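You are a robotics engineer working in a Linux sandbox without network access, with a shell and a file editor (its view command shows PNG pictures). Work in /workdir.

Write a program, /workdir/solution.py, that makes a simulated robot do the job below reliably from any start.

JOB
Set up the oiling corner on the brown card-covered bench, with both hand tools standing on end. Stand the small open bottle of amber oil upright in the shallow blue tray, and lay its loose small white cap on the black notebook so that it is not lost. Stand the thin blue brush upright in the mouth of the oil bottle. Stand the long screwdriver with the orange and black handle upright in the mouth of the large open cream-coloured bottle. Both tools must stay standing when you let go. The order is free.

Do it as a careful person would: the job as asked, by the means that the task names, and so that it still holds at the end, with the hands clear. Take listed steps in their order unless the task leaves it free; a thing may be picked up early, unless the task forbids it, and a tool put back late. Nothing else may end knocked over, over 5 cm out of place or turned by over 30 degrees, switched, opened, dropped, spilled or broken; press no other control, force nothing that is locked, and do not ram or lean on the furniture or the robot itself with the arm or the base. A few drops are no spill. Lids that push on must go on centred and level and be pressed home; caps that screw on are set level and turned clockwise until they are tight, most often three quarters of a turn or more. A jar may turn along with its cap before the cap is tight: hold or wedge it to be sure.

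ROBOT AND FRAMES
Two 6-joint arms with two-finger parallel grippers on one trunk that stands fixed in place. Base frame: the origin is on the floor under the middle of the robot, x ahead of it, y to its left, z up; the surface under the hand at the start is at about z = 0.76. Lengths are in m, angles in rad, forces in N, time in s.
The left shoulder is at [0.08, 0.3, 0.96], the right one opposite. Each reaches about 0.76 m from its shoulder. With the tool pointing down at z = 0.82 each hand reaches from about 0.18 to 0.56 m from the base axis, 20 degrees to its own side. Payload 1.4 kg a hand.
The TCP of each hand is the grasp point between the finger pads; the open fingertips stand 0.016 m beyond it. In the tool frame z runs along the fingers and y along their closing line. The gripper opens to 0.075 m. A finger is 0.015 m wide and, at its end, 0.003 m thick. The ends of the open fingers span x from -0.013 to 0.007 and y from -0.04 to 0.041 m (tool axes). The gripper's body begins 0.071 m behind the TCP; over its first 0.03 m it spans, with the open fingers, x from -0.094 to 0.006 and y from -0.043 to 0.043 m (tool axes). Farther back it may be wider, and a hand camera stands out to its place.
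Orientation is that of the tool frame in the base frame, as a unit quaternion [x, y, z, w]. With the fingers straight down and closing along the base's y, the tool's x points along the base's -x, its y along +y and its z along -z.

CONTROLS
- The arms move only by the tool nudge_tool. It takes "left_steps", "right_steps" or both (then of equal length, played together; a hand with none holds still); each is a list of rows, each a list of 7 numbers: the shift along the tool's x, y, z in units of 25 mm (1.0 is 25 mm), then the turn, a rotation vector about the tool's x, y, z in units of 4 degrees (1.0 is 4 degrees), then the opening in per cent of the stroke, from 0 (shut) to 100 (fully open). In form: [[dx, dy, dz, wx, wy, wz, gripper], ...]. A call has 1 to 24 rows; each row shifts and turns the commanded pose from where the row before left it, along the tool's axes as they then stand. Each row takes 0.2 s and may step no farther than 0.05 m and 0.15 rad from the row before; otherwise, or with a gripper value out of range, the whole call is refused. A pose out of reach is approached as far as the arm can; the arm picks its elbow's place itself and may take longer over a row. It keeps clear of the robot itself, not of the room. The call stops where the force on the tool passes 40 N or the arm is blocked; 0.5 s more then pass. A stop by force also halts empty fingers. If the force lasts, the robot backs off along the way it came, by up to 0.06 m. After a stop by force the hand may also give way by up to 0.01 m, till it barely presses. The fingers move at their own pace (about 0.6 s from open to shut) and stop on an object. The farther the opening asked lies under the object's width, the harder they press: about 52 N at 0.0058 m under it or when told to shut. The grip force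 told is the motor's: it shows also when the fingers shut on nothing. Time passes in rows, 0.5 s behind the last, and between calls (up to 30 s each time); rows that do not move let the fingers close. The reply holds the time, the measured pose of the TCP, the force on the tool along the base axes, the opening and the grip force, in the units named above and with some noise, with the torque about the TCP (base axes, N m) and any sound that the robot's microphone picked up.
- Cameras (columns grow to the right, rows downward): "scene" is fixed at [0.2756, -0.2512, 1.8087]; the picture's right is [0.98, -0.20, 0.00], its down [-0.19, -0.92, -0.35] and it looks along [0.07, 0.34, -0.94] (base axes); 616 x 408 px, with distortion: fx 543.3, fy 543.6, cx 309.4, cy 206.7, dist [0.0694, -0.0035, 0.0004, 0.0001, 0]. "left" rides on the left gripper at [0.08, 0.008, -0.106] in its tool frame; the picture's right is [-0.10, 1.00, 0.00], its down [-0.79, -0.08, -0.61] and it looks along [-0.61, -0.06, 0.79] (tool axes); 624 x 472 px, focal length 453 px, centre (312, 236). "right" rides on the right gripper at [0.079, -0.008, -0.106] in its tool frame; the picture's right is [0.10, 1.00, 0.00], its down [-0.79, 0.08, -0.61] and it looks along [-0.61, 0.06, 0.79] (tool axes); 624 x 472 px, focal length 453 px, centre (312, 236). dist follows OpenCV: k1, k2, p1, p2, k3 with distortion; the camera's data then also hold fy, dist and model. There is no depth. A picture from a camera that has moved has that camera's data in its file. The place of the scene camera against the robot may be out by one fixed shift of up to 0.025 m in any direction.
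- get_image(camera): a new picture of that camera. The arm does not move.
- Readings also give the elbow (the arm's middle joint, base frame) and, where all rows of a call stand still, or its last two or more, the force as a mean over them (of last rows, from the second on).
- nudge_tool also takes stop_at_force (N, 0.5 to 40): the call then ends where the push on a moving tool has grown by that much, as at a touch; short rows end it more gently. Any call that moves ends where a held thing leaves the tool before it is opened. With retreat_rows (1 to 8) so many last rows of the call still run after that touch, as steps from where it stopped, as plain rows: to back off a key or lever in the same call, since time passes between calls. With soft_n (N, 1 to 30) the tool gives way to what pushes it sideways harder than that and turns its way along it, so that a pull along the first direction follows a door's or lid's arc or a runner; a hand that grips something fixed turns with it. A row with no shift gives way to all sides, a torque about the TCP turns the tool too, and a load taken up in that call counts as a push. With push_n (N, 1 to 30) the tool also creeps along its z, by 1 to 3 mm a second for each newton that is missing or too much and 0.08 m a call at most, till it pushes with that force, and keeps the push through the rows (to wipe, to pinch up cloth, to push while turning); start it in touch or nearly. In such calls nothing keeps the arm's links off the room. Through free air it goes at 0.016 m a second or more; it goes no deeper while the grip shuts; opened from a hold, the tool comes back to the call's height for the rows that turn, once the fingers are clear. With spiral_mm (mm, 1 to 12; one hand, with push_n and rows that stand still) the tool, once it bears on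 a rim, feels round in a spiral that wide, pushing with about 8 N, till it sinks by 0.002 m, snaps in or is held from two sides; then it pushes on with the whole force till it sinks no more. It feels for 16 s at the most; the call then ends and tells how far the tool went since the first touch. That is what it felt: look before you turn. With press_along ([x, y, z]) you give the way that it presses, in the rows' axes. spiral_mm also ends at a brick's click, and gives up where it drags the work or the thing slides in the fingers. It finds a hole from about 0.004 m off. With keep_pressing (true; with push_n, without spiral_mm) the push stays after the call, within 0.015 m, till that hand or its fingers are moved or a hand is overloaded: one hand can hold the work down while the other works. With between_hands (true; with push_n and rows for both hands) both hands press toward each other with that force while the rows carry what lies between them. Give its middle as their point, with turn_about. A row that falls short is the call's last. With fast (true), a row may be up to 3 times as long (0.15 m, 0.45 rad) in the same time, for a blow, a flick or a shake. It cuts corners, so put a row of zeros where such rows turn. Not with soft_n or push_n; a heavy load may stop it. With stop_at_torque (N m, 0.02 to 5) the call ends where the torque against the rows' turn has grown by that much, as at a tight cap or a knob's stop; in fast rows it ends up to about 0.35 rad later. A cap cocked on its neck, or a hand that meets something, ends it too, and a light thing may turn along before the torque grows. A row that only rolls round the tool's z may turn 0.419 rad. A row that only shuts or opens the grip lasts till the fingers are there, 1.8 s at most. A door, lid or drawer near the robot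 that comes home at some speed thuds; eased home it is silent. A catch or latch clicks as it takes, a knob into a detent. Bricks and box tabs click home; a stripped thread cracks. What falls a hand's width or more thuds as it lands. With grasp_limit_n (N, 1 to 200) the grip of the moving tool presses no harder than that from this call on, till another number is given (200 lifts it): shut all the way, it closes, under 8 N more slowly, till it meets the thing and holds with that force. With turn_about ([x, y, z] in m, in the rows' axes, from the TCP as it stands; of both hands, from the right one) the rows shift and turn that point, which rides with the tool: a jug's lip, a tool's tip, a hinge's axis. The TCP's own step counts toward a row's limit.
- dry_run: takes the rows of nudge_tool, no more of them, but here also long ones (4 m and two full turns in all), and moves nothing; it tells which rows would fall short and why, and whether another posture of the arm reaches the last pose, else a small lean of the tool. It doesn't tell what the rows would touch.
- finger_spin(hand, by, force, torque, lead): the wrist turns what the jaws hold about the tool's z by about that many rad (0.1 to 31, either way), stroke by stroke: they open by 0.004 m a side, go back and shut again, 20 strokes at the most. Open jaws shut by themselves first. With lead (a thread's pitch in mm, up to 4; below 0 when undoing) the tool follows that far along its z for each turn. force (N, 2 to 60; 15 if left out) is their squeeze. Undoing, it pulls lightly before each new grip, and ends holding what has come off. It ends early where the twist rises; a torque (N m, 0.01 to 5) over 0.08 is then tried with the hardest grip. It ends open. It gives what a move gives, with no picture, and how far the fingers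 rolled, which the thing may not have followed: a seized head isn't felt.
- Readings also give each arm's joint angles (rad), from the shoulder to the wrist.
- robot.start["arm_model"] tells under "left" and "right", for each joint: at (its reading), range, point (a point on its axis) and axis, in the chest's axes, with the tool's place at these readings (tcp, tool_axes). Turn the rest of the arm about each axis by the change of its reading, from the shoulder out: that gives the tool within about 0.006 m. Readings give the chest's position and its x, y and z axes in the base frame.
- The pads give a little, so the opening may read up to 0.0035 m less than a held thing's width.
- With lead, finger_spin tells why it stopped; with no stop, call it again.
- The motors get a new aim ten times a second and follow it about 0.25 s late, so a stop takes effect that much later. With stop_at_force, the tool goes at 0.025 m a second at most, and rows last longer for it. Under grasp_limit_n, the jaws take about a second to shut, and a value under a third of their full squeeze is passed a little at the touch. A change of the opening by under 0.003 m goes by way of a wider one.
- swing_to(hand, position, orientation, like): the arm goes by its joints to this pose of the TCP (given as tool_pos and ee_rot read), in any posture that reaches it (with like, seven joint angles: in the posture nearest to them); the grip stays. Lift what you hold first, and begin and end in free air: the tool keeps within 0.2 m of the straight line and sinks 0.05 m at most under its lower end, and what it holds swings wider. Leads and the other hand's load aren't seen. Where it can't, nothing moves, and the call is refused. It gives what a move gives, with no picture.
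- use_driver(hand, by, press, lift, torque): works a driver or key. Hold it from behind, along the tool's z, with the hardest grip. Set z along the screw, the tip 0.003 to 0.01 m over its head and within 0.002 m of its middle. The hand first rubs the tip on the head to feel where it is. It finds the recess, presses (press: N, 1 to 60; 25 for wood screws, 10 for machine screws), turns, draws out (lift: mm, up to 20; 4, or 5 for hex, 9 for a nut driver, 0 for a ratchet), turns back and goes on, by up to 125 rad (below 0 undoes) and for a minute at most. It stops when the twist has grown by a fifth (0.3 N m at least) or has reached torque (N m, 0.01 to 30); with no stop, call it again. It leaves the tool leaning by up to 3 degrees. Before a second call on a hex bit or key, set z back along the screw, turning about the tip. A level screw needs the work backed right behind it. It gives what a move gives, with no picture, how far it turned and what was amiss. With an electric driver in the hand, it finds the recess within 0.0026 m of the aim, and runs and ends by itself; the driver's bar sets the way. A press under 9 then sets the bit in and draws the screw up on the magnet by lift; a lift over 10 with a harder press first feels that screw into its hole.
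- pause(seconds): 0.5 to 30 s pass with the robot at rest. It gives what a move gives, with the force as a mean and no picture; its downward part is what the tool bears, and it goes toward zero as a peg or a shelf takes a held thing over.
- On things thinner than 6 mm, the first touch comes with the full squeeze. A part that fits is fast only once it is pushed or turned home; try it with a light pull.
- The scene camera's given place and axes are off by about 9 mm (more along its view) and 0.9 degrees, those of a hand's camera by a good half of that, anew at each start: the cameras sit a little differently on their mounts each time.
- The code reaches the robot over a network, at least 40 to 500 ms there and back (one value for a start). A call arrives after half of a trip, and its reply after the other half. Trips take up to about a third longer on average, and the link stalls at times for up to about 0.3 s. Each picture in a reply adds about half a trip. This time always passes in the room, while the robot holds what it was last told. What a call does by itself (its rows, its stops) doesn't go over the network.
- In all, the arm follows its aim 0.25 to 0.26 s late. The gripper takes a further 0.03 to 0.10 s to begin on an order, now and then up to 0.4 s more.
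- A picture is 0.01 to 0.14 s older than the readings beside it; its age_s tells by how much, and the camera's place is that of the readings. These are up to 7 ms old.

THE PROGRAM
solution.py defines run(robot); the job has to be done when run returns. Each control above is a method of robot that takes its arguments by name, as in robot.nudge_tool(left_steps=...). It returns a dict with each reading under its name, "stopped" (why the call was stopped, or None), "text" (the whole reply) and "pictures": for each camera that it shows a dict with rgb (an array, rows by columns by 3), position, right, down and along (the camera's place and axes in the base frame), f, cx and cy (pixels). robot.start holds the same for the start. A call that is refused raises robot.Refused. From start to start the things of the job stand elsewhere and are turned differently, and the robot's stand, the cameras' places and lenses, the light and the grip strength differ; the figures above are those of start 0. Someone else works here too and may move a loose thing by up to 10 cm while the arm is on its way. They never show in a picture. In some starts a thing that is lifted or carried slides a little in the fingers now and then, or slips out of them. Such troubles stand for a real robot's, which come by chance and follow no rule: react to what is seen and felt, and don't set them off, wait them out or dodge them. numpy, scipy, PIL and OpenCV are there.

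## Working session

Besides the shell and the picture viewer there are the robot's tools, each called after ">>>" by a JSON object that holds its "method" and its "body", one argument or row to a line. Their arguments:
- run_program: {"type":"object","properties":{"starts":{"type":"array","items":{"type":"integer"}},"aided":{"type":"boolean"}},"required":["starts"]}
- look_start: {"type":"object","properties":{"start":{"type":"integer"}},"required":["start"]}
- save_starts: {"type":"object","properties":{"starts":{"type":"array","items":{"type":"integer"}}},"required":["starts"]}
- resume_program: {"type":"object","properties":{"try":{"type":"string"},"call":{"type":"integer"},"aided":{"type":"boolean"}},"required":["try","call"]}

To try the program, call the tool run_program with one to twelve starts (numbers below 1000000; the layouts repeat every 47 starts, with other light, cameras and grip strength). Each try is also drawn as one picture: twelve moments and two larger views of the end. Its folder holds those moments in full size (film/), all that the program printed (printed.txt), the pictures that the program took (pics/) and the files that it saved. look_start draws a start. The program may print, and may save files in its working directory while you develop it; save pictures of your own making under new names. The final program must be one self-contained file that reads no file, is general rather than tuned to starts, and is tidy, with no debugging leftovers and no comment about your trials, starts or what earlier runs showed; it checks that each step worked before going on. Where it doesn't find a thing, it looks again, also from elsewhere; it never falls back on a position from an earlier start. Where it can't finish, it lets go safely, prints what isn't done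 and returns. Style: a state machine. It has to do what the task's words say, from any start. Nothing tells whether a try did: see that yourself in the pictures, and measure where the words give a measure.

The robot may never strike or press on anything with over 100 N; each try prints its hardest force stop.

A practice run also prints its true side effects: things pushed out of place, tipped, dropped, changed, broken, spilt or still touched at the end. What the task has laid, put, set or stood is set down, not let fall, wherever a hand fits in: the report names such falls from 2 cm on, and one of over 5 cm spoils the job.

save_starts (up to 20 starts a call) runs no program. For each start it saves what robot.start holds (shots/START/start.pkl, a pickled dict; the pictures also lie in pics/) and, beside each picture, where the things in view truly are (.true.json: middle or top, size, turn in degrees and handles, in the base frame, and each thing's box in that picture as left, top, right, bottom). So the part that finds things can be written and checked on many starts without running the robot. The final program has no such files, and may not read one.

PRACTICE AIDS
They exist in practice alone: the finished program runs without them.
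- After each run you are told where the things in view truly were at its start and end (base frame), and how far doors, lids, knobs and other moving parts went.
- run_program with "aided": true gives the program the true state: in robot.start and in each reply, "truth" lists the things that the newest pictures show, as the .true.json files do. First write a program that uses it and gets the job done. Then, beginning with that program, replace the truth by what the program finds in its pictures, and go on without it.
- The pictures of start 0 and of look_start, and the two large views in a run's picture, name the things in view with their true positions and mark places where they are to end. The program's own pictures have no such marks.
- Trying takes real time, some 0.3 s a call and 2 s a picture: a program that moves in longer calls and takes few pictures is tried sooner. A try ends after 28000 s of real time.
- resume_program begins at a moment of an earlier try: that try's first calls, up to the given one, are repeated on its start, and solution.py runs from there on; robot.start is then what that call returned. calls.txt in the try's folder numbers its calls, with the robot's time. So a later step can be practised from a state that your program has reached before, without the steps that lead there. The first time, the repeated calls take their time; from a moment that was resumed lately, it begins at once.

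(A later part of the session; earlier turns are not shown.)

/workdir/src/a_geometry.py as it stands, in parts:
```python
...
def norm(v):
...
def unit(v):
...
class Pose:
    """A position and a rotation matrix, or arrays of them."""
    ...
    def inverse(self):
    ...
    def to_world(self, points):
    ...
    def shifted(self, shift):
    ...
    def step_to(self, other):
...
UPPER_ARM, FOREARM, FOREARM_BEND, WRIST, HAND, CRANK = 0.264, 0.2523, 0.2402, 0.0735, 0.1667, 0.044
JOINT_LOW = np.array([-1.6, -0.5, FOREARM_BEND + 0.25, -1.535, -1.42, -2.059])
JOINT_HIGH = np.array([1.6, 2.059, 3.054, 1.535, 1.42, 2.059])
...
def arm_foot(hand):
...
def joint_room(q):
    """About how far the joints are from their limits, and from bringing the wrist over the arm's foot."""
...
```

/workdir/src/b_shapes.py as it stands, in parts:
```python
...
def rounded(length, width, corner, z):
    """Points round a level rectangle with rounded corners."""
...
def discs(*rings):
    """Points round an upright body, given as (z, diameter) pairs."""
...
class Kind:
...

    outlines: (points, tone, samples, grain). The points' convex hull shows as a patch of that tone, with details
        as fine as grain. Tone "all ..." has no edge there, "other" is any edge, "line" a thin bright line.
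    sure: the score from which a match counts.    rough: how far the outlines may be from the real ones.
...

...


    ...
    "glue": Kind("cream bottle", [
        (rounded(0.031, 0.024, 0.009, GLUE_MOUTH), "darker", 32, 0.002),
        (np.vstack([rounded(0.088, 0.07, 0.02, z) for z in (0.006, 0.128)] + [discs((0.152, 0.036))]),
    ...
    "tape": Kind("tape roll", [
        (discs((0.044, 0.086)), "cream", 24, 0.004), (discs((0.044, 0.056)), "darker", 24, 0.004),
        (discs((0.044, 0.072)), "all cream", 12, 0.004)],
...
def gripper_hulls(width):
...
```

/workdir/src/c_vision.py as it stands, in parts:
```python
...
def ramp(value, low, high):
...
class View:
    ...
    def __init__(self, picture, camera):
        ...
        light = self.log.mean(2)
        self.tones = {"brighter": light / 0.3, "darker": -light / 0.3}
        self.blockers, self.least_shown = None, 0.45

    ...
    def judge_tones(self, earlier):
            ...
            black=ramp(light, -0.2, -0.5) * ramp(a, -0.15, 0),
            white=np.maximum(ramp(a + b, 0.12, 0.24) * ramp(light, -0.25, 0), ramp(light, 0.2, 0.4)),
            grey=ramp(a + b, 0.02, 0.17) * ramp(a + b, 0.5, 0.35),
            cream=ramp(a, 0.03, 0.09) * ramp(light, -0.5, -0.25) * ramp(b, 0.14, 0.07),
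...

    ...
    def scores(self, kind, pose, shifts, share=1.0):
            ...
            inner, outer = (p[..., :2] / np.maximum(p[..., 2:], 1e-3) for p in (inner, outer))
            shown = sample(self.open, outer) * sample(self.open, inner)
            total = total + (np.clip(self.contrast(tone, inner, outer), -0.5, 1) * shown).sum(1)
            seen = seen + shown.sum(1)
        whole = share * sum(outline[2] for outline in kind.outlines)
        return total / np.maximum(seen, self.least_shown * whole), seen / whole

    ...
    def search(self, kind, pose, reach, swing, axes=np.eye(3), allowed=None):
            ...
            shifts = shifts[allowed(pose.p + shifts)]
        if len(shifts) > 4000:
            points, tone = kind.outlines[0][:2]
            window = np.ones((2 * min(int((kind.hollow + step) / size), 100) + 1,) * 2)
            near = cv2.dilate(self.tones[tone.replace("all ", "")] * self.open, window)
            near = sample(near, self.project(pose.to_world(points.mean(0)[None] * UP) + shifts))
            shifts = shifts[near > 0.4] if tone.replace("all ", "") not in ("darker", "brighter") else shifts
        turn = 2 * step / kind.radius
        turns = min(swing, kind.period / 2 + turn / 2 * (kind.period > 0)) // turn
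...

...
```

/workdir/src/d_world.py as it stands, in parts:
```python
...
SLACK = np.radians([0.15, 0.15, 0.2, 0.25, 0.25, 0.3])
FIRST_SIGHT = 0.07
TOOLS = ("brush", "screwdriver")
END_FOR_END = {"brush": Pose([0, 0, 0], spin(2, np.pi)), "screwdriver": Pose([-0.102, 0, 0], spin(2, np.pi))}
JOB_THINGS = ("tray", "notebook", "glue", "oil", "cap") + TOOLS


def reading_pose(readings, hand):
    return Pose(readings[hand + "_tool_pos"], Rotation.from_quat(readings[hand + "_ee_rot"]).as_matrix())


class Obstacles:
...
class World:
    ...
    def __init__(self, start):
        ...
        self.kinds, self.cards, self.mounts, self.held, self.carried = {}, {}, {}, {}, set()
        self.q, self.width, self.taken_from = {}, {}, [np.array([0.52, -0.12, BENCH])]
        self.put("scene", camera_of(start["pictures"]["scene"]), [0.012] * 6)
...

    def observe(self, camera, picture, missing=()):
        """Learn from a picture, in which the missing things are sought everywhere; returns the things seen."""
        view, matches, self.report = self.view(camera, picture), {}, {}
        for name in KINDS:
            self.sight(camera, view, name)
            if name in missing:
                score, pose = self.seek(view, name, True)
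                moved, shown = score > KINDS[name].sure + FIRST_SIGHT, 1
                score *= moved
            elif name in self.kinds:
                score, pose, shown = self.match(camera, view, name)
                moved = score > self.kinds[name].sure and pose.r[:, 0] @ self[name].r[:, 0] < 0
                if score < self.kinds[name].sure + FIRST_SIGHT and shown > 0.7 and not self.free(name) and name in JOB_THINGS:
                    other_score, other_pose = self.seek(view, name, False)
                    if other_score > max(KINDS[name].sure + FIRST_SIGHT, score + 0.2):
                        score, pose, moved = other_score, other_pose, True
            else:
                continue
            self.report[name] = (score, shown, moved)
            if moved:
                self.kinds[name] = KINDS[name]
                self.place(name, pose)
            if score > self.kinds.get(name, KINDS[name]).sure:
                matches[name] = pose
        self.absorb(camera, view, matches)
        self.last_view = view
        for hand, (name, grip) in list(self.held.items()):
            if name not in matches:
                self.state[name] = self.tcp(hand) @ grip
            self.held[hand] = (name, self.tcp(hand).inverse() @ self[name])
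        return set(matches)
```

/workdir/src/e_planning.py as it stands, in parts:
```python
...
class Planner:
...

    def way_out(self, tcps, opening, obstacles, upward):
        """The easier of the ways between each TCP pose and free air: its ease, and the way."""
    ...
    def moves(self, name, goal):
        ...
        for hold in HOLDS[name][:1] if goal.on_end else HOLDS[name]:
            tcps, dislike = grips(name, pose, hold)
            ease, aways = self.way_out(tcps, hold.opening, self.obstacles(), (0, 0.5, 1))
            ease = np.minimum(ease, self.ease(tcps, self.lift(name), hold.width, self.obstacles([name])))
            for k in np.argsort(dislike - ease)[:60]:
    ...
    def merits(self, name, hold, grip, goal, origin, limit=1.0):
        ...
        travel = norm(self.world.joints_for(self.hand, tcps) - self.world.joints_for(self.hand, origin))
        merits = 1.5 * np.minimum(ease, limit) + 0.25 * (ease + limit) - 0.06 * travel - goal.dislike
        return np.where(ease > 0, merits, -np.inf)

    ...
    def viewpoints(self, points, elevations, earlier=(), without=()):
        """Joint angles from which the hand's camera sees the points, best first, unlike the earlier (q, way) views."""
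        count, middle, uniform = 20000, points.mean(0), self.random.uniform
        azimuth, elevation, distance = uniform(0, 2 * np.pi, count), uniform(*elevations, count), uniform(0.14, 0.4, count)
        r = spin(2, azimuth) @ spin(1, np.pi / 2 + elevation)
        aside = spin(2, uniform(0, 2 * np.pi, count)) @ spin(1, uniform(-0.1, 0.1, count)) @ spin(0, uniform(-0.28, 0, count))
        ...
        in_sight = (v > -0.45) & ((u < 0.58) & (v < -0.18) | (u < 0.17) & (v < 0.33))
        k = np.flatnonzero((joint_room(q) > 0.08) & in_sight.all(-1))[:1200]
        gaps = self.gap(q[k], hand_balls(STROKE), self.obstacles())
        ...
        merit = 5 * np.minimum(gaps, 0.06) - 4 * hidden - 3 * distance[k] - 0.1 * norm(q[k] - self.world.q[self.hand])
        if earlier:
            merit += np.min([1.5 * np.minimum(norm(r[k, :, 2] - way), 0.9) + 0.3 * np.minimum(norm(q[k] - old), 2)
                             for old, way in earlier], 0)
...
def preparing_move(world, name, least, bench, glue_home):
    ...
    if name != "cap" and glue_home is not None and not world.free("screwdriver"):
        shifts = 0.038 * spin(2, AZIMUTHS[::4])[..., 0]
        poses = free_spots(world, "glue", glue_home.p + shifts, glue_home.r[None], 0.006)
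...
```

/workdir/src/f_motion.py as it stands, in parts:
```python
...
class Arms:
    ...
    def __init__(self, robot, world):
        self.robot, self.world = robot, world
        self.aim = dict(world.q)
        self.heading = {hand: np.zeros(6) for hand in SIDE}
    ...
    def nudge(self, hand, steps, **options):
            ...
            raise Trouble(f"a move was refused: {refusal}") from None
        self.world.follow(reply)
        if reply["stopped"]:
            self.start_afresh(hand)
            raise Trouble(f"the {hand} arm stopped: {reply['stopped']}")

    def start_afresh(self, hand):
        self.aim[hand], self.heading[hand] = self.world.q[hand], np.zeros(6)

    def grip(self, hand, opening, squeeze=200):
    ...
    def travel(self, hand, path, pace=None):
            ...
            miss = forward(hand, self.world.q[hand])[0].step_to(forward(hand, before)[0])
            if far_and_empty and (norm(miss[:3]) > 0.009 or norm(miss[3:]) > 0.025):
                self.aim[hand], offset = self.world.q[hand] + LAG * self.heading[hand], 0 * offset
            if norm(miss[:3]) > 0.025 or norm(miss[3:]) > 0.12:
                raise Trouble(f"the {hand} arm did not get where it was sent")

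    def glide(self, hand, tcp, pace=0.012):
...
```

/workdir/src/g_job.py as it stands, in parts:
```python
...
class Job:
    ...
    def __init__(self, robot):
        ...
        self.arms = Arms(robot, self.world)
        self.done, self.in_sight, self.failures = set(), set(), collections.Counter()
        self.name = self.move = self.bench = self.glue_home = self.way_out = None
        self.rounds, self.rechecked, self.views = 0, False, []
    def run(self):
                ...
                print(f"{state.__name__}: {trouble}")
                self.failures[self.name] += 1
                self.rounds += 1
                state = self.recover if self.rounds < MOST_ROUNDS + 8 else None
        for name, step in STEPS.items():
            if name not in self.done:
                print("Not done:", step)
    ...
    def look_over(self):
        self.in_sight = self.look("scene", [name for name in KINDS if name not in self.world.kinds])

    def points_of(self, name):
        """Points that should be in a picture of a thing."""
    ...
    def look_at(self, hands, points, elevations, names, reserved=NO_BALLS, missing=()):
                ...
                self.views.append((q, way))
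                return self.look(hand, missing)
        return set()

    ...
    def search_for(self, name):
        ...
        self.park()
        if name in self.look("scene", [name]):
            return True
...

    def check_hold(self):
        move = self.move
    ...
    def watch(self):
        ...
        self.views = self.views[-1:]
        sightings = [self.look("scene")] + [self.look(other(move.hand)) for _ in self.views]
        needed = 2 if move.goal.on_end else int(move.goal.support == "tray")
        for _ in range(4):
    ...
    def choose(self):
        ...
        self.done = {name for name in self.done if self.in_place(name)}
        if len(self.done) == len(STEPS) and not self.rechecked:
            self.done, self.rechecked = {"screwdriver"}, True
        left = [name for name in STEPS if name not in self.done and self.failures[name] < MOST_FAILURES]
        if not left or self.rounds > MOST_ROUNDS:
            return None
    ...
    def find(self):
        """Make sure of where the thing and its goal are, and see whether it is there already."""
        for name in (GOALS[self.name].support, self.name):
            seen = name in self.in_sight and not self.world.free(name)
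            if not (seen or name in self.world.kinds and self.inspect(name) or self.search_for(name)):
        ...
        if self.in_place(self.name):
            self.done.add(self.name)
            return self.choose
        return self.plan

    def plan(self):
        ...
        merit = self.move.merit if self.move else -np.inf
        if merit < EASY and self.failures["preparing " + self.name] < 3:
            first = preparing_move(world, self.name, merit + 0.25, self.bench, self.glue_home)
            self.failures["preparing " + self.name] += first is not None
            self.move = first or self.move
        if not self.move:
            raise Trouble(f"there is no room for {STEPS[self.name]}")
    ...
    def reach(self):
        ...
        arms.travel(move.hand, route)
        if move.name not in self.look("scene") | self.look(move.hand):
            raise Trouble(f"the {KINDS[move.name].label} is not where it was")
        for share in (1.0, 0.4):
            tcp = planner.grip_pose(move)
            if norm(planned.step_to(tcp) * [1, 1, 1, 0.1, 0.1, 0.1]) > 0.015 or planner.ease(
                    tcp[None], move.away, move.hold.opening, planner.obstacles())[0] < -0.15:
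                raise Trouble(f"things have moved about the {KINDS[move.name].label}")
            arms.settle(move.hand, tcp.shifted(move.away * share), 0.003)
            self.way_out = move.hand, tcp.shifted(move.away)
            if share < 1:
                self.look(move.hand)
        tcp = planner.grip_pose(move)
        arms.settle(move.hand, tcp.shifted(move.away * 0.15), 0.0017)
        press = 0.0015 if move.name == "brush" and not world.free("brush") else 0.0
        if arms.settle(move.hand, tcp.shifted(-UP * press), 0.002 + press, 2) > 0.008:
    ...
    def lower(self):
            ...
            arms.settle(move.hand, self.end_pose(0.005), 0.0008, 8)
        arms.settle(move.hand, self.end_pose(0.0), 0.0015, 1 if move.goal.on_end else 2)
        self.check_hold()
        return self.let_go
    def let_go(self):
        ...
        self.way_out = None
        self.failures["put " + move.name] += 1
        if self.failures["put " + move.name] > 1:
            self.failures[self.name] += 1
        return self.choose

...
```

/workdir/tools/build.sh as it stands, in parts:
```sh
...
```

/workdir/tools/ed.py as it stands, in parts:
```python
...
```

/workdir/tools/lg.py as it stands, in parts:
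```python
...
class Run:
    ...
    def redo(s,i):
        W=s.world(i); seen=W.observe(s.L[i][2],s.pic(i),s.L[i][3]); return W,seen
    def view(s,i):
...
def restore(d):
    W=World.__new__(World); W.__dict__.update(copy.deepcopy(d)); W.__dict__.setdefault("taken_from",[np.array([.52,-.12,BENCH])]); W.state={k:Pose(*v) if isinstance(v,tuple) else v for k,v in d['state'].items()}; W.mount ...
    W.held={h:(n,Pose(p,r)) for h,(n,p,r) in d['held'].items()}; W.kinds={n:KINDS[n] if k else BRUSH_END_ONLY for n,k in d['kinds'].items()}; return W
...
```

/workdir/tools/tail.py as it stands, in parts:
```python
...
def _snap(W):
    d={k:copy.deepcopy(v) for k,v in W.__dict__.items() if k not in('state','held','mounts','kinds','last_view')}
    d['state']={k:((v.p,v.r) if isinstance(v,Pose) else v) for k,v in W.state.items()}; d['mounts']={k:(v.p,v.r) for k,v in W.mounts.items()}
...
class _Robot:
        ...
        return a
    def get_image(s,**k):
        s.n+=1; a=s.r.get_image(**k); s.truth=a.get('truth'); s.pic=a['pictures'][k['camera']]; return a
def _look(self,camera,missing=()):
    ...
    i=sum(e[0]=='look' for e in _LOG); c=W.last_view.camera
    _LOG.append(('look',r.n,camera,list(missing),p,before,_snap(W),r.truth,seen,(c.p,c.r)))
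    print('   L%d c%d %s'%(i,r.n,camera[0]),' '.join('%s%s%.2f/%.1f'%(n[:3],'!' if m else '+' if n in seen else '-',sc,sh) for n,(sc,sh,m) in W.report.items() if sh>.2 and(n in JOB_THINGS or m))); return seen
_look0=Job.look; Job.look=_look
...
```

View /workdir/viz/a.png

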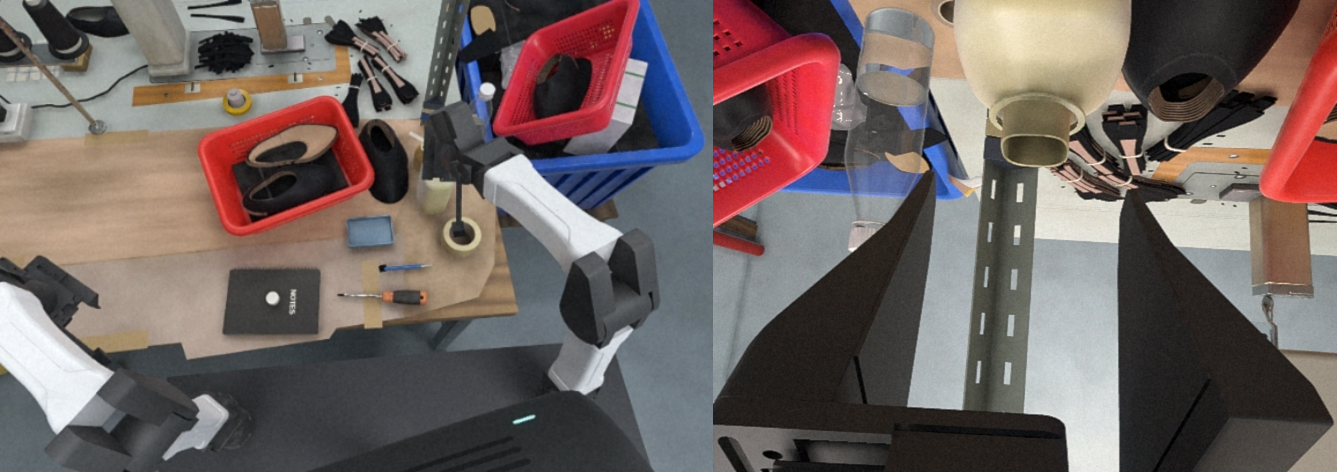

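```bash
cd /workdir; cat runs/018_start16/printed.txt; grep -E "^[A-Za-z]" runs/018_start16/dev.txt | cut -c1-110 | tail -62
```

```text
reach: the cream bottle is not where it was
reach: the cream bottle is not where it was
reach: the cream bottle is not where it was
plan: there is no room for standing the oil bottle in the tray
plan: there is no room for standing the oil bottle in the tray
plan: there is no room for standing the oil bottle in the tray
reach: the cream bottle is not where it was
reach: the cream bottle is not where it was
reach: the cream bottle is not where it was
RECOVER oil c65 t137 cpu25  
CHOOSE oil c65 t137 cpu25  
FIND oil c67 t144 cpu25  
PLAN oil c67 t144 cpu25  
REACH oil c67 t144 cpu27 right glue m1.52 w27 tilt40 
reach: the cream bottle is not where it was
RECOVER oil c70 t151 cpu29  
CHOOSE oil c70 t151 cpu29  
FIND oil c72 t158 cpu30  
PLAN oil c72 t158 cpu30  
REACH oil c72 t158 cpu32 right glue m1.52 w27 tilt40 
reach: the cream bottle is not where it was
RECOVER oil c75 t165 cpu34  
CHOOSE oil c75 t165 cpu34  
FIND oil c77 t172 cpu35  
PLAN oil c77 t172 cpu35  
plan: there is no room for standing the oil bottle in the tray
RECOVER oil c77 t172 cpu35  
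CHOOSE oil c77 t172 cpu35  
FIND oil c78 t172 cpu35  
PLAN oil c78 t172 cpu35  
plan: there is no room for standing the oil bottle in the tray
RECOVER oil c78 t172 cpu35  
CHOOSE oil c78 t172 cpu35  
FIND oil c79 t172 cpu36  
PLAN oil c79 t172 cpu36  
plan: there is no room for standing the oil bottle in the tray
RECOVER oil c79 t172 cpu36  
CHOOSE oil c79 t172 cpu36  
FIND brush c80 t172 cpu36  
PLAN brush c80 t172 cpu36  
REACH brush c80 t172 cpu61 right glue m1.52 w27 tilt40 
reach: the cream bottle is not where it was
RECOVER brush c83 t178 cpu64  
CHOOSE brush c83 t178 cpu64  
FIND brush c85 t187 cpu64  
PLAN brush c85 t187 cpu64  
REACH brush c85 t187 cpu72 right glue m1.52 w27 tilt40 
reach: the cream bottle is not where it was
RECOVER brush c88 t201 cpu75  
CHOOSE brush c88 t201 cpu75  
FIND brush c90 t211 cpu75  
PLAN brush c90 t211 cpu75  
REACH brush c90 t211 cpu83 right glue m1.52 w27 tilt40 
reach: the cream bottle is not where it was
RECOVER brush c93 t224 cpu85  
CHOOSE brush c93 t224 cpu85  
FIND screwdriver c95 t234 cpu85  
PLAN screwdriver c95 t234 cpu85  
REACH screwdriver c95 t234 cpu87 left screwdriver m1.90 w32 tilt7 
GRASP screwdriver c107 t256 cpu88  
CARRY screwdriver c111 t261 cpu88 width 0.0320 
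ALIGN screwdriver c114 t272 cpu88 width 0.0314 
CARRY screwdriver c123 t297 cpu90 width 0.0314 
ALIGN screwdriver c125 t300 cpu91 width 0.0314 
LOWER screwdriver c133 t319 cpu92  
LET_GO screwdriver c150 t346 cpu93 width 0.0314 
CHOOSE screwdriver c152 t350 cpu93  lean 0.5
FIND screwdriver c156 t361 cpu94  
CHOOSE screwdriver c161 t374 cpu94  lean 11.1
FIND brush c164 t393 cpu138  
PLAN brush c164 t393 cpu138  
```

```bash
cd /workdir; export OMP_NUM_THREADS=1 OPENBLAS_NUM_THREADS=1; cat > tools/t_scores.py <<'E'
# match scores of resting things where they are (present) and where they are not (absent)
exec(open('/workdir/tools/lg.py').read())
rng=np.random.default_rng(0); out=collections.defaultdict(list)
for d in sorted(x.split('/')[-1] for a in sys.argv[1:] for x in glob.glob('/workdir/runs/'+a+'*') if glob.glob(x+'/log.pkl')):
    R=Run(d)
    for i in range(12,len(R.L)):
        cam=R.L[i][2]
        if cam=='scene' and i%3: continue
        W=R.world(i,True); W.carried=set(); T=R.truth(i)
        v=View(R.pic(i),Pose(*R.L[i][9]))
        for hull in gripper_hulls(W.width[cam]) if cam in SIDE else []: v.cover(W.tcp(cam).to_world(hull))
        for hand in SIDE if cam=='scene' else []:
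            for m,r in zip(*W.arm_balls(hand,W.q[hand],W.tool_balls(hand))): v.cover(m+discs((0,2*r+.01)))
        v.judge_tones(W.cards.get(cam))
        for n in JOB_THINGS:
            if n not in W.kinds or W.free(n) or n not in T or norm(np.array(T[n]['centre'][:2])-W[n].p[:2])>.025: continue
            W.sight(cam,v,n); sc,_,sh=W.match(cam,v,n)
            if sh<.4: continue
            a=rng.uniform(0,7); keep=W.state[n]; W.state[n]=keep.shifted(np.array([np.cos(a),np.sin(a),0])*rng.uniform(.05,.1))
            sc2,_,sh2=W.match(cam,v,n); W.state[n]=keep
            out[n,cam=='scene'].append((sc,sh,sc2 if sh2>=.4 else np.nan,d,i))
pickle.dump(dict(out),open('/tmp/scores.pkl','wb'))
for k in sorted(out):
    a=np.array([x[:3] for x in out[k]]); hi=a[:,1]>=.6
    print(k,len(a),'sure',KINDS[k[0]].sure,'present(shown>.6) 0/2/10/50%',np.percentile(a[hi,0],[0,2,10,50]).round(2),'absent 50/90/98/100%',np.nanpercentile(a[:,2],[50,90,98,100]).round(2))
E
time python tools/t_scores.py 017 018
```

```text
('brush', False) 69 sure 0.55 present(shown>.6) 0/2/10/50% [0.83 0.84 0.9  0.95] absent 50/90/98/100% [0.31 0.54 0.7  0.85]
('brush', True) 59 sure 0.55 present(shown>.6) 0/2/10/50% [0.68 0.68 0.76 0.85] absent 50/90/98/100% [0.24 0.39 0.46 0.56]
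('cap', False) 60 sure 0.58 present(shown>.6) 0/2/10/50% [0.   0.55 0.66 0.75] absent 50/90/98/100% [0.09 0.21 0.43 0.5 ]
('cap', True) 103 sure 0.58 present(shown>.6) 0/2/10/50% [0.6  0.88 0.9  0.96] absent 50/90/98/100% [0.   0.27 0.44 0.54]
('glue', False) 144 sure 0.65 present(shown>.6) 0/2/10/50% [0.46 0.54 0.68 0.85] absent 50/90/98/100% [0.34 0.51 0.66 0.97]
('glue', True) 107 sure 0.65 present(shown>.6) 0/2/10/50% [0.83 0.84 0.87 0.93] absent 50/90/98/100% [0.33 0.46 0.57 0.7 ]
('notebook', False) 32 sure 0.6 present(shown>.6) 0/2/10/50% [0.65 0.65 0.67 0.89] absent 50/90/98/100% [0.39 0.54 0.68 0.69]
('notebook', True) 118 sure 0.6 present(shown>.6) 0/2/10/50% [0.74 0.75 0.79 0.98] absent 50/90/98/100% [0.25 0.46 0.56 0.59]
('oil', False) 137 sure 0.4 present(shown>.6) 0/2/10/50% [0.43 0.51 0.62 0.81] absent 50/90/98/100% [0.12 0.31 0.35 0.4 ]
('oil', True) 107 sure 0.4 present(shown>.6) 0/2/10/50% [0.53 0.56 0.59 0.66] absent 50/90/98/100% [0.04 0.1  0.17 0.36]
('screwdriver', False) 100 sure 0.58 present(shown>.6) 0/2/10/50% [0.44 0.56 0.61 0.74] absent 50/90/98/100% [0.2  0.42 0.55 0.66]
('screwdriver', True) 74 sure 0.58 present(shown>.6) 0/2/10/50% [0.7  0.71 0.74 0.8 ] absent 50/90/98/100% [0.19 0.41 0.52 0.68]
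('tray', False) 141 sure 0.6 present(shown>.6) 0/2/10/50% [0.74 0.8  0.86 0.96] absent 50/90/98/100% [0.13 0.3  0.44 0.5 ]
('tray', True) 115 sure 0.6 present(shown>.6) 0/2/10/50% [0.84 0.85 0.9  0.95] absent 50/90/98/100% [0.08 0.33 0.38 0.41]
real	2m48.007s
user	2m47.066s
sys	0m1.002s
```

```bash
cd /workdir; export OMP_NUM_THREADS=1 OPENBLAS_NUM_THREADS=1; cat > /tmp/a.py <<'E'
exec(open('/workdir/tools/lg.py').read())
S=pickle.load(open('/tmp/scores.pkl','rb')); ims=[]; runs={}
for n,k in (('glue',10),('screwdriver',5)):
    for sc,sh,_,d,i in sorted(x for x in S[n,False] if x[1]>.55)[:k]:
        R=runs.setdefault(d,None) or Run(d); runs[d]=R
        im=R.crop(i,n,256); cv2.putText(im,'%s %.2f/%.1f'%(d[1:],sc,sh),(2,250),0,.45,(0,255,255)); ims.append(im)
save(ims,'a')
E
python /tmp/a.py
```

```text
(no output)
```

View /workdir/viz/a.png

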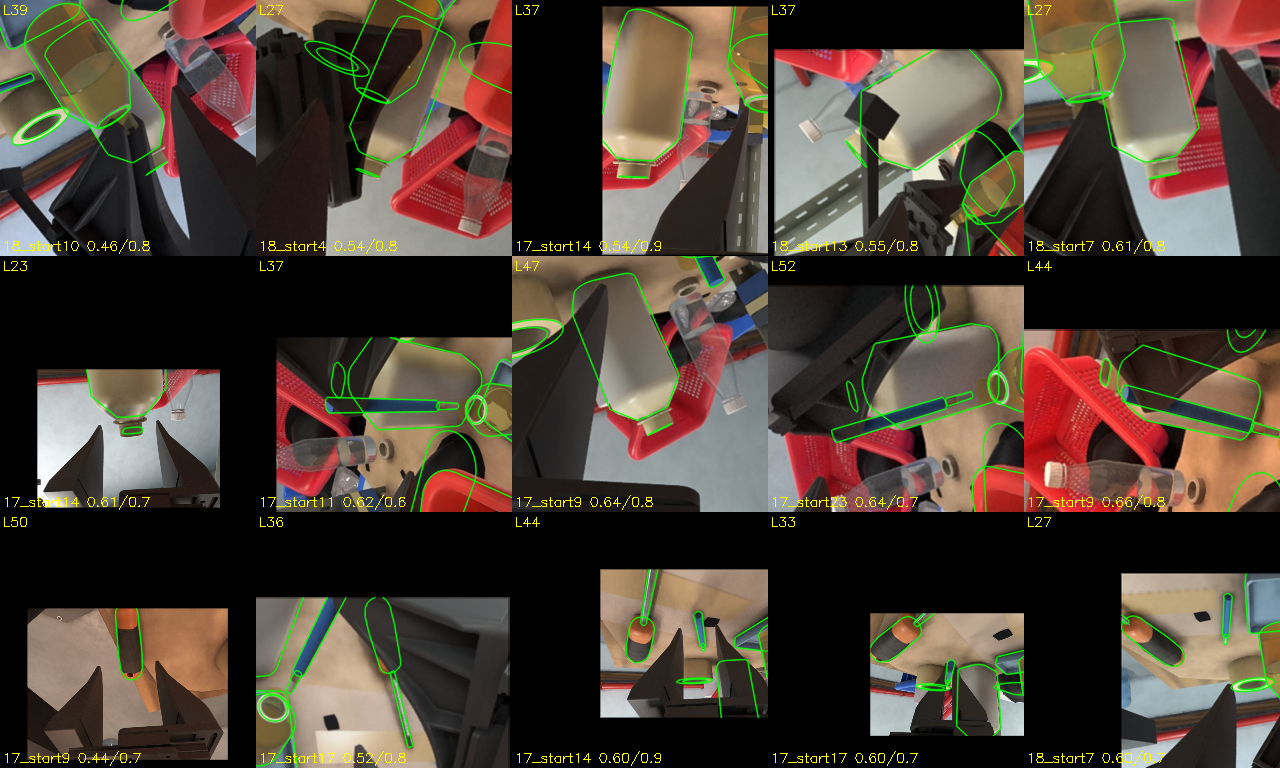

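```bash
cd /workdir; export OMP_NUM_THREADS=1 OPENBLAS_NUM_THREADS=1; cat > /tmp/a.py <<'E'
exec(open('/workdir/tools/lg.py').read())
out=collections.defaultdict(list)
for d in sorted(x.split('/')[-1] for x in glob.glob('/workdir/runs/01[678]_*') if glob.glob(x+'/log.pkl')):
    R=Run(d)
    for i in range(0,min(len(R.L),26)):
        W=R.world(i,True); cam=R.L[i][2]
        if not({'cap','tray'}&R.L[i][8]) or W.held: continue
        v=View(R.pic(i),Pose(*R.L[i][9])); card=v.judge_tones(W.cards.get(cam))
        for n,p in(('cap',[0,0,.014]),('tray',[.02,0,.004])):
            if n in R.L[i][8] and n in R.truth(i) and norm(np.array(R.truth(i)[n]['centre'][:2])-W[n].p[:2])<.02:
                u=v.project(W[n].to_world(np.array([p])))
                if not(5<u[0,0]<610 and 5<u[0,1]<400): continue
                c=sample(v.log,u)[0]-card; out[n,cam=='scene'].append((c[2]-c[0],c.mean()))
for k in sorted(out): a=np.array(out[k]); print(k,len(a),'a+b',np.percentile(a[:,0],[0,3,50,97,100]).round(2),'light',np.percentile(a[:,1],[0,3,50,97,100]).round(2))
E
python /tmp/a.py
```

```text
('cap', False) 65 a+b [0.13 0.17 0.25 0.34 0.38] light [0.1  0.26 0.45 0.63 0.68]
('cap', True) 80 a+b [0.24 0.25 0.29 0.38 0.39] light [-0.27  0.31  0.47  0.56  0.57]
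('tray', False) 84 a+b [-0.03  0.15  0.58  0.7   0.72] light [-1.11 -0.98  0.07  0.3   0.33]
('tray', True) 87 a+b [0.33 0.55 0.59 0.62 0.64] light [-0.67 -0.03  0.09  0.16  0.17]
```

```bash
cd /workdir/tools; cp -r ../src /workdir/src_018; python - <<'E'
from ed import ed
ed('a','FOREARM_BEND + 0.25, -1.535','FOREARM_BEND + 0.45, -1.535')
ed('b','''(rounded(0.031, 0.024, 0.009, GLUE_MOUTH), "darker", 32, 0.002)''','''(rounded(0.031, 0.024, 0.009, GLUE_MOUTH), "hole", 32, 0.002)''',
 '''(discs((0.044, 0.056)), "darker", 24, 0.004)''','''(discs((0.044, 0.056)), "hole", 24, 0.004)''',
 '''Tone "all ..." has no edge there, "other" is any edge, "line" a thin bright line.''','''Tone "all ..." has no edge there, "other" is any edge, "line" a thin bright line,
        "hole" an opening that looks dark from above.''')
ed('c','''{"brighter": light / 0.3, "darker": -light / 0.3}''','''{"brighter": light / 0.3, "darker": -light / 0.3, "hole": -light / 0.3}''',
 '''white=np.maximum(ramp(a + b, 0.12, 0.24) * ramp(light, -0.25, 0), ramp(light, 0.2, 0.4)),''','''white=np.maximum(ramp(a + b, 0.12, 0.24) * ramp(light, -0.25, 0), ramp(light, 0.2, 0.4))
            * ramp(a + b, 0.55, 0.43),''',
 '''            shown = sample(self.open, outer) * sample(self.open, inner)
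''','''            shown = sample(self.open, outer) * sample(self.open, inner)
            if tone == "hole":
                shown = shown * ramp(unit(self.camera.p - pose.to_world(edge))[:, 2], 0.3, 0.6)
''',
 '''        if len(shifts) > 4000:
            points, tone = kind.outlines[0][:2]
''','''        points, tone = kind.outlines[0][:2]
        if len(shifts) > 4000 and tone not in ("darker", "hole"):
''',
 '''            shifts = shifts[near > 0.4] if tone.replace("all ", "") not in ("darker", "brighter") else shifts
''','''            shifts = shifts[near > 0.4]
''')
s=open('/workdir/src/d_world.py').read()
s=s[:s.index('    def observe(')]+'''    def observe(self, camera, picture, missing=()):
        """Learn from a picture, in which the missing things are sought everywhere."""
        view, matches, faint, gone, self.report = self.view(camera, picture), {}, set(), set(), {}
        for name in KINDS:
            self.sight(camera, view, name)
            if name in missing:
                score, pose = self.seek(view, name, True)
                moved, shown = score > KINDS[name].sure + FIRST_SIGHT, 0
                score *= moved
            elif name in self.kinds and not (self.holder(name) and name in NOT_TRACKED):
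                score, pose, shown = self.match(camera, view, name)
                moved = score > self.kinds[name].sure and pose.r[:, 0] @ self[name].r[:, 0] < 0
                doubtful = score < self.kinds[name].sure + FIRST_SIGHT and name in JOB_THINGS and not self.free(name)
                if doubtful and shown > 0.7 and camera == "scene":
                    other_score, other_pose = self.seek(view, name, False)
                    if other_score > max(KINDS[name].sure + FIRST_SIGHT, score + 0.2):
                        score, pose, moved = other_score, other_pose, True
            else:
                continue
            self.report[name] = (score, shown, moved)
            if moved:
                self.kinds[name] = KINDS[name]
                self.place(name, pose)
            if score > self.kinds.get(name, KINDS[name]).sure:
                matches[name] = pose
            elif shown > 0.2 and score > self.kinds[name].sure - FAINT and norm(pose.p - self[name].p) < 0.005:
                faint.add(name)
            elif shown > 0.45:
                gone.add(name)
        self.absorb(camera, view, matches)
        self.last_view = view
        for hand, (name, grip) in list(self.held.items()):
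            if name not in matches:
                self.state[name] = self.tcp(hand) @ grip
            self.held[hand] = (name, self.tcp(hand).inverse() @ self[name])
        return Sighting(set(matches), set(matches) | faint, gone)
'''
open('/workdir/src/d_world.py','w').write(s)
ed('d','FIRST_SIGHT = 0.07\n','''# How much more than a sure score a thing needs where it was not expected, and how much less just where it was.
FIRST_SIGHT, FAINT = 0.07, 0.15
''','''JOB_THINGS = ("tray", "notebook", "glue", "oil", "cap") + TOOLS
''','''JOB_THINGS = ("tray", "notebook", "glue", "oil", "cap") + TOOLS
# Too little of these shows between the fingers; while held they are taken to stay as they were gripped.
NOT_TRACKED = ("cap", "glue")

# The things that a picture has measured, those that it shows to be there, and those that it shows to be gone.
Sighting = collections.namedtuple("Sighting", "measured there gone")
''','''self.q, self.width, self.taken_from = {}, {}, [np.array([0.52, -0.12, BENCH])]''','''self.q, self.width, self.taken_from, self.mishaps = {}, {}, [np.array([0.52, -0.12, BENCH])], []''')
ed('e','''    def way_out(self''','''    def awkwardness(self, tcps):
        """How little TCP poses are liked for being far out, or for being like one in which a step has failed."""
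        far = np.maximum(norm((tcps.p - arm_foot(self.hand))[:, :2]) - 0.45, 0)
        unlike = [norm(tcps.p - tcp.p) / 0.15 + norm((tcps.r - tcp.r).reshape(-1, 9)) / 0.8
                  for hand, tcp in self.world.mishaps if hand == self.hand]
        return far + 0.3 * sum(np.exp(-distance ** 2) for distance in unlike)

    def way_out(self''',
'''            tcps, dislike = grips(name, pose, hold)
''','''            tcps, dislike = grips(name, pose, hold)
            dislike = dislike + self.awkwardness(tcps)
''',
'''        merits = 1.5 * np.minimum(ease, limit) + 0.25 * (ease + limit) - 0.06 * travel - goal.dislike
        return np.where(ease > 0, merits, -np.inf)''','''        merits = 1.5 * np.minimum(ease, limit) + 0.25 * (ease + limit) - 0.06 * travel
        return np.where(ease > 0, merits - goal.dislike - self.awkwardness(tcps), -np.inf)''',
'''        count, middle, uniform = 20000, points.mean(0), self.random.uniform
        azimuth, elevation, distance = uniform(0, 2 * np.pi, count), uniform(*elevations, count), uniform(0.14, 0.4, count)
''','''        count, middle, uniform = 36000, points.mean(0), self.random.uniform
        azimuth, distance = uniform(0, 2 * np.pi, count), 0.14 + 0.41 * uniform(0, 1, count) ** 1.4
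        elevation = uniform(elevations[0] - 0.15, elevations[1] + 0.15, count)
''',
'''& in_sight.all(-1))[:1200]''','''& in_sight.all(-1))[:1800]''',
'''        if earlier:
            merit +=''','''        merit += 3 * np.minimum(joint_room(q[k]), 0.2) - 5 * np.abs(elevation[k] - np.clip(elevation[k], *elevations))
        if earlier:
            merit +=''',
'shifts = 0.038 * spin','shifts = 0.035 * spin')
ed('f','''        self.world.follow(reply)
        if reply["stopped"]:
            self.start_afresh(hand)
            raise Trouble(f"the {hand} arm stopped: {reply['stopped']}")

    def start_afresh(self, hand):
        self.aim[hand], self.heading[hand] = self.world.q[hand], np.zeros(6)
''','''        self.readings = reply
        self.world.follow(reply)
        if reply["stopped"]:
            self.aim[hand], self.heading[hand] = self.world.q[hand], np.zeros(6)
            raise Trouble(f"the {hand} arm stopped: {reply['stopped']}")

    def relax(self, hand):
        """Command the arm to where it is, so that it presses on nothing and its aim is known again."""
        try:
            reply = self.robot.swing_to(hand=hand, position=list(self.readings[hand + "_tool_pos"]),
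                                        orientation=list(self.readings[hand + "_ee_rot"]),
                                        like=list(self.readings[hand + "_joint angles"]))
        except self.robot.Refused:
            return
        self.aim[hand], self.heading[hand] = self.world.q[hand], np.zeros(6)
        self.world.follow(reply)
''',
'''        self.robot, self.world = robot, world
        self.aim''','''        self.robot, self.world, self.readings = robot, world, robot.start
        self.aim''',
'''            if far_and_empty and (norm(miss[:3]) > 0.009 or norm(miss[3:]) > 0.025):
                self.aim[hand], offset = self.world.q[hand] + LAG * self.heading[hand], 0 * offset
            if norm(miss[:3]) > 0.025 or norm(miss[3:]) > 0.12:
                raise Trouble(f"the {hand} arm did not get where it was sent")
''','''            astray = norm(miss[:3]) > 0.025 or norm(miss[3:]) > 0.12
            if astray or far_and_empty and (norm(miss[:3]) > 0.012 or norm(miss[3:]) > 0.04):
                self.relax(hand)
                offset = 0 * offset
            if astray:
                raise Trouble(f"the {hand} arm did not get where it was sent")
''')
ed('g','''        self.done, self.in_sight, self.failures = set(), set(), collections.Counter()
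''','''        self.done, self.given_up, self.in_sight, self.doubted = set(), set(), set(), set()
        self.failures = collections.Counter()
''',
'''                self.failures[self.name] += 1
                self.rounds += 1
''','''                self.failures[self.name] += 1
                self.rounds += 1
                if self.move:
                    self.world.mishaps.append((self.move.hand, self.world.tcp(self.move.hand)))
''',
'''if name not in self.world.kinds])

''','''if name not in self.world.kinds]).measured

''',
'''                return self.look(hand, missing)
''','''                return self.look(hand, missing).measured
''',
'''        if name in self.look("scene", [name]):''','''        if name in self.look("scene", [name]).measured:''',
'''        sightings = [self.look("scene")] + [self.look(other(move.hand)) for _ in self.views]
''','''        sightings = [self.look("scene").there] + [self.look(other(move.hand)).measured for _ in self.views]
''',
'''        if len(self.done) == len(STEPS) and not self.rechecked:
            self.done, self.rechecked = {"screwdriver"}, True
        left = [name for name in STEPS if name not in self.done and self.failures[name] < MOST_FAILURES]
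''','''        if self.done | self.given_up == set(STEPS) and not self.rechecked:
            self.done, self.given_up, self.rechecked = self.done & {self.name}, set(), True
        left = [name for name in STEPS if name not in self.done | self.given_up]
''',
'''        for name in (GOALS[self.name].support, self.name):
''','''        if self.failures[self.name] >= MOST_FAILURES:
            self.given_up.add(self.name)
        for name in (GOALS[self.name].support, self.name):
''',
'''            self.done.add(self.name)
            return self.choose
        return self.plan
''','''            self.done.add(self.name)
        return self.choose if self.name in self.done | self.given_up else self.plan
''',
'''        if merit < EASY and self.failures["preparing " + self.name] < 3:
            first = preparing_move(world, self.name, merit + 0.25, self.bench, self.glue_home)
            self.failures["preparing " + self.name] += first is not None
            self.move = first or self.move
''','''        if merit < EASY and self.prepared[self.name] < 2 + (not self.move):
            self.move = preparing_move(world, self.name, merit + 0.25, self.bench, self.glue_home) or self.move
''',
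'''        self.failures = collections.Counter()
''','''        self.failures, self.prepared, self.placed = (collections.Counter() for _ in range(3))
''',
'''        self.failures["put " + move.name] += 1
        if self.failures["put " + move.name] > 1:
            self.failures[self.name] += 1
''','''        if move.goal.support is None:
            self.prepared[self.name] += 1
        else:
            self.failures[self.name] += self.placed[self.name] > 0
            self.placed[self.name] += 1
''',
'''        if move.name not in self.look("scene") | self.look(move.hand):
            raise Trouble(f"the {KINDS[move.name].label} is not where it was")
        for share in (1.0, 0.4):
            tcp = planner.grip_pose(move)
            if norm(planned.step_to(tcp) * [1, 1, 1, 0.1, 0.1, 0.1]) > 0.015 or planner.ease(
                    tcp[None], move.away, move.hold.opening, planner.obstacles())[0] < -0.15:
                raise Trouble(f"things have moved about the {KINDS[move.name].label}")
            arms.settle(move.hand, tcp.shifted(move.away * share), 0.003)
            self.way_out = move.hand, tcp.shifted(move.away)
            if share < 1:
                self.look(move.hand)
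        tcp = planner.grip_pose(move)
        arms.settle(move.hand, tcp.shifted(move.away * 0.15), 0.0017)
''','''        self.check_surroundings()
        for share, tolerance in ((1.0, 0.003), (0.4, 0.003), (0.15, 0.0017)):
            tcp = planner.grip_pose(move)
            if norm(planned.step_to(tcp) * [1, 1, 1, 0.1, 0.1, 0.1]) > 0.015 or planner.ease(
                    tcp[None], move.away, move.hold.opening, planner.obstacles())[0] < -0.15:
                raise Trouble(f"things have moved about the {KINDS[move.name].label}")
            arms.settle(move.hand, tcp.shifted(move.away * share), tolerance)
            self.way_out = move.hand, tcp.shifted(move.away)
            if share == 0.4 and move.name in self.look(move.hand).gone and move.name not in self.doubted:
                self.doubted.add(move.name)
                raise Trouble(f"the {KINDS[move.name].label} seems to have been moved")
''',
'''    def check_hold(self):''','''    def check_surroundings(self):
        """Make sure that the thing to be taken is still there, and that none of its neighbours has been moved."""
        world, name = self.world, self.move.name
        scene, close = self.look("scene"), self.look(self.move.hand)
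        if name not in scene.there | close.there:
            raise Trouble(f"the {KINDS[name].label} is not where it was")
        for near in (scene.gone | close.gone) & set(JOB_THINGS) - scene.there - close.there - self.doubted:
            if norm(world[near].p - world[name].p) < 0.25:
                self.doubted.add(near)
                raise Trouble(f"the {KINDS[near].label} seems to have been moved")

    def check_hold(self):''',
'''        arms.settle(move.hand, self.end_pose(0.0), 0.0015, 1 if move.goal.on_end else 2)
''','''        tips_low = move.name in TOOLS and not move.goal.on_end
        arms.settle(move.hand, self.end_pose(0.002 * tips_low), 0.0015, 1 if move.goal.on_end else 2)
''')
ed('/workdir/tools/tail.py',"r.truth,seen,(c.p,c.r)))","r.truth,seen.measured,(c.p,c.r)))","'!' if m else '+' if n in seen else '-',sc,sh) for n,(sc,sh,m) in W.report.items() if sh>.2 and(n in JOB_THINGS or m))","'!' if m else '+' if n in seen.measured else '~' if n in seen.there else '-',sc,sh) for n,(sc,sh,m) in W.report.items() if m or sh>.2 and n in JOB_THINGS)",
"    def get_image(s,**k):","    def swing_to(s,**k):\n        s.n+=1; print('      RELAX',k['hand']); return s.r.swing_to(**k)\n    def get_image(s,**k):")
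ed('/workdir/tools/lg.py','W.__dict__.setdefault("taken_from"','W.__dict__.setdefault("mishaps",[]); W.__dict__.setdefault("taken_from"','s.L[i][3]); return W,seen','s.L[i][3]).measured; return W,seen')
ed('/workdir/tools/tail.py',"('state','held','mounts','kinds','last_view')","('state','held','mounts','kinds','last_view','mishaps')")
E
cd /workdir; tools/build.sh; export OMP_NUM_THREADS=1 OPENBLAS_NUM_THREADS=1; (timeout 560 python tools/t_plan.py "range(0,20)" > /tmp/p1.txt 2>&1 &  timeout 560 python tools/t_plan.py "range(20,39)" > /tmp/p2.txt 2>&1; wait); cat /tmp/p1.txt /tmp/p2.txt
```

```text
1637 solution.py
 0 | cap l 1.79 w28 t29 | oil r 1.51 w22 t50 | bru r 1.74 w9 t35 | scr r 1.84 w32 t20 7s
 1 | cap l 1.79 w28 t29 | oil r 1.19 w22 t70 | none [bru r 1.78 w9 t19 3s] bru l 1.73 w9 t35 | scr r 1.85 w32 t10 10s
 2 | cap l 1.80 w28 t29 | oil r 1.51 w22 t50 | bru r 0.92 w9 t20 [bru r 1.83 w9 t10 3s] bru l 1.48 w9 t30 | scr r 1.87 w32 t10 12s
 3 | cap l 1.80 w28 t29 | oil r 1.85 w52 t40 | bru r 1.42 w9 t4 | scr r 1.64 w32 t13 9s
 4 | cap l 1.79 w28 t29 | oil r 1.67 w52 t59 | bru r 1.43 w9 t10 | scr r 1.85 w32 t20 8s
 5 | cap l 1.79 w28 t29 | oil r 1.08 w22 t29 [none 3s] | bru r 1.43 w9 t4 | scr r 1.87 w32 t10 9s
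 6 | cap l 1.78 w28 t29 | oil r 1.77 w52 t40 | bru r 0.78 w9 t30 [bru r 1.74 w9 t10 3s] bru r 1.73 w9 t35 | scr r 1.85 w32 t20 10s
 7 | cap l 1.79 w28 t29 | oil r 1.43 w22 t40 | none [bru l 1.83 w9 t10 2s] bru r 1.65 w9 t35 | scr r 1.75 w32 t25 10s
 8 | cap l 1.77 w28 t29 | oil r -0.31 w22 t80 [glu r 1.37 w27 t40 6s] oil r 1.32 w22 t50 | bru r 1.38 w9 t4 | scr r 1.81 w32 t10 13s
 9 | cap l 1.81 w28 t29 | none [glu l 0.13 w27 t90 6s] oil r 0.23 w22 t80 [none 4s] | bru r 1.57 w9 t30 | scr l 1.51 w32 t10 17s
10 | cap l 1.80 w28 t29 | oil r 1.17 w22 t50 | none [bru r 1.74 w9 t19 5s] bru r 1.42 w9 t4 | scr r 1.87 w32 t10 13s
11 | cap l 1.78 w28 t29 | oil r 1.71 w52 t59 | bru r 1.43 w9 t4 | scr r 1.89 w32 t10 8s
12 | cap l 1.78 w28 t29 | oil r 1.83 w52 t50 | bru l 1.73 w9 t35 | scr r 1.88 w32 t10 8s
13 | cap l 1.81 w28 t29 | oil r 1.74 w52 t59 | none [bru l 1.77 w9 t10 7s] bru r 1.66 w9 t30 | scr r 1.81 w32 t20 15s
14 | cap l 1.79 w28 t29 | none [glu l 0.47 w27 t80 11s] oil r 0.93 w22 t50 [none 9s] | bru l 1.67 w9 t35 | scr r 1.78 w32 t25 25s
15 | cap l 1.80 w28 t29 | oil r 1.72 w52 t59 | bru r 1.69 w9 t30 | scr r 1.84 w32 t10 8s
16 | cap l 1.80 w28 t29 | none [glu r 1.42 w27 t40 4s] oil r 1.36 w22 t50 | bru l 1.73 w9 t35 | scr r 1.78 w32 t20 12s
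17 | cap l 1.78 w28 t29 | oil r 1.81 w52 t40 | bru r 1.70 w9 t35 | scr r 1.88 w32 t10 9s
18 | cap l 1.80 w28 t29 | oil r 1.88 w52 t50 | bru r 0.60 w9 t14 [bru r 1.96 w9 t10 4s] bru r 1.47 w9 t30 | scr r 1.88 w32 t10 14s
19 | cap l 1.80 w28 t29 | oil r 0.78 w22 t29 [none 5s] | bru r 1.77 w9 t35 | scr r 1.87 w32 t10 11s
20 | cap l 1.79 w28 t29 | oil r 1.71 w52 t40 | bru r 1.64 w9 t30 | scr r 1.82 w32 t10 7s
21 | cap l 1.80 w28 t29 | none [glu r 1.47 w27 t40 4s] oil r 1.44 w22 t50 | bru r 1.73 w9 t35 | scr r 1.87 w32 t10 12s
22 | cap l 1.77 w28 t29 | oil r 1.82 w52 t50 | bru l 0.22 w9 t10 [bru r 1.93 w9 t10 4s] bru r 1.77 w9 t35 | scr r 1.89 w32 t10 12s
23 | cap l 1.80 w28 t29 | oil r 1.83 w52 t40 | none [glu r 1.51 w27 t40 26s] bru r 0.85 w9 t20 [bru r 1.20 w9 t20 22s] bru r 1.75 w9 t35 | scr r 1.87 w32 t10 56s
24 | cap l 1.79 w28 t29 | oil r 1.10 w22 t70 [none 6s] | bru r 1.68 w9 t35 | scr r 1.81 w32 t20 11s
25 | cap l 1.80 w28 t29 | none [glu r 1.37 w27 t40 4s] oil r 1.29 w22 t59 | bru r 1.32 w9 t4 | scr r 1.80 w32 t10 12s
26 | cap l 1.78 w28 t29 | oil r 1.50 w22 t40 | none [bru r 1.78 w9 t10 2s] bru r 1.43 w9 t4 | scr r 1.83 w32 t20 10s
27 | cap l 1.79 w28 t29 | none [glu r 1.36 w27 t40 6s] oil r 1.27 w22 t59 | bru r 1.65 w9 t35 | scr r 1.80 w32 t10 12s
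28 | cap l 1.81 w28 t29 | oil r 0.97 w22 t59 [none 4s] | bru l 1.69 w9 t35 | scr r 1.83 w32 t10 9s
29 | cap r 1.79 w28 t29 | oil r 1.32 w22 t50 | bru r 1.77 w9 t35 | scr r 1.85 w32 t10 9s
30 | cap l 1.80 w28 t29 | oil r 1.47 w22 t50 | bru r 1.23 w9 t30 | scr r 1.87 w32 t10 8s
31 | cap l 1.78 w28 t29 | oil r 1.79 w52 t40 | none [bru r 1.90 w9 t10 1s] bru r 1.69 w9 t30 | scr r 1.86 w32 t10 10s
32 | cap l 1.75 w28 t29 | oil r 1.72 w52 t50 | bru r 1.73 w9 t35 | scr r 1.77 w32 t10 8s
33 | cap l 1.79 w28 t29 | oil r 0.73 w22 t70 [glu r 1.57 w27 t59 6s] oil r 1.26 w22 t50 | bru r 1.13 w9 t30 | scr l 1.45 w32 t19 13s
34 | cap l 1.80 w28 t29 | oil r 1.75 w52 t50 | bru r 0.96 w9 t20 [bru r 1.97 w9 t10 4s] bru r 1.74 w9 t35 | scr r 1.78 w32 t30 13s
35 | cap l 1.79 w28 t29 | oil r 1.49 w22 t50 | bru r 1.71 w9 t35 | scr r 1.88 w32 t10 8s
36 | cap l 1.80 w28 t29 | none [glu l 0.95 w27 t59 10s] oil r 1.15 w22 t59 | bru r 1.71 w9 t35 | scr r 1.73 w32 t30 17s
37 | cap l 1.80 w28 t29 | oil r 0.68 w22 t40 [glu r 1.45 w27 t40 3s] oil r 1.40 w22 t40 | bru r 1.67 w9 t35 | scr r 1.84 w32 t10 10s
38 | cap r 1.82 w28 t29 | oil r 1.63 w52 t59 | bru r 1.77 w9 t35 | scr r 1.89 w32 t10 9s
```

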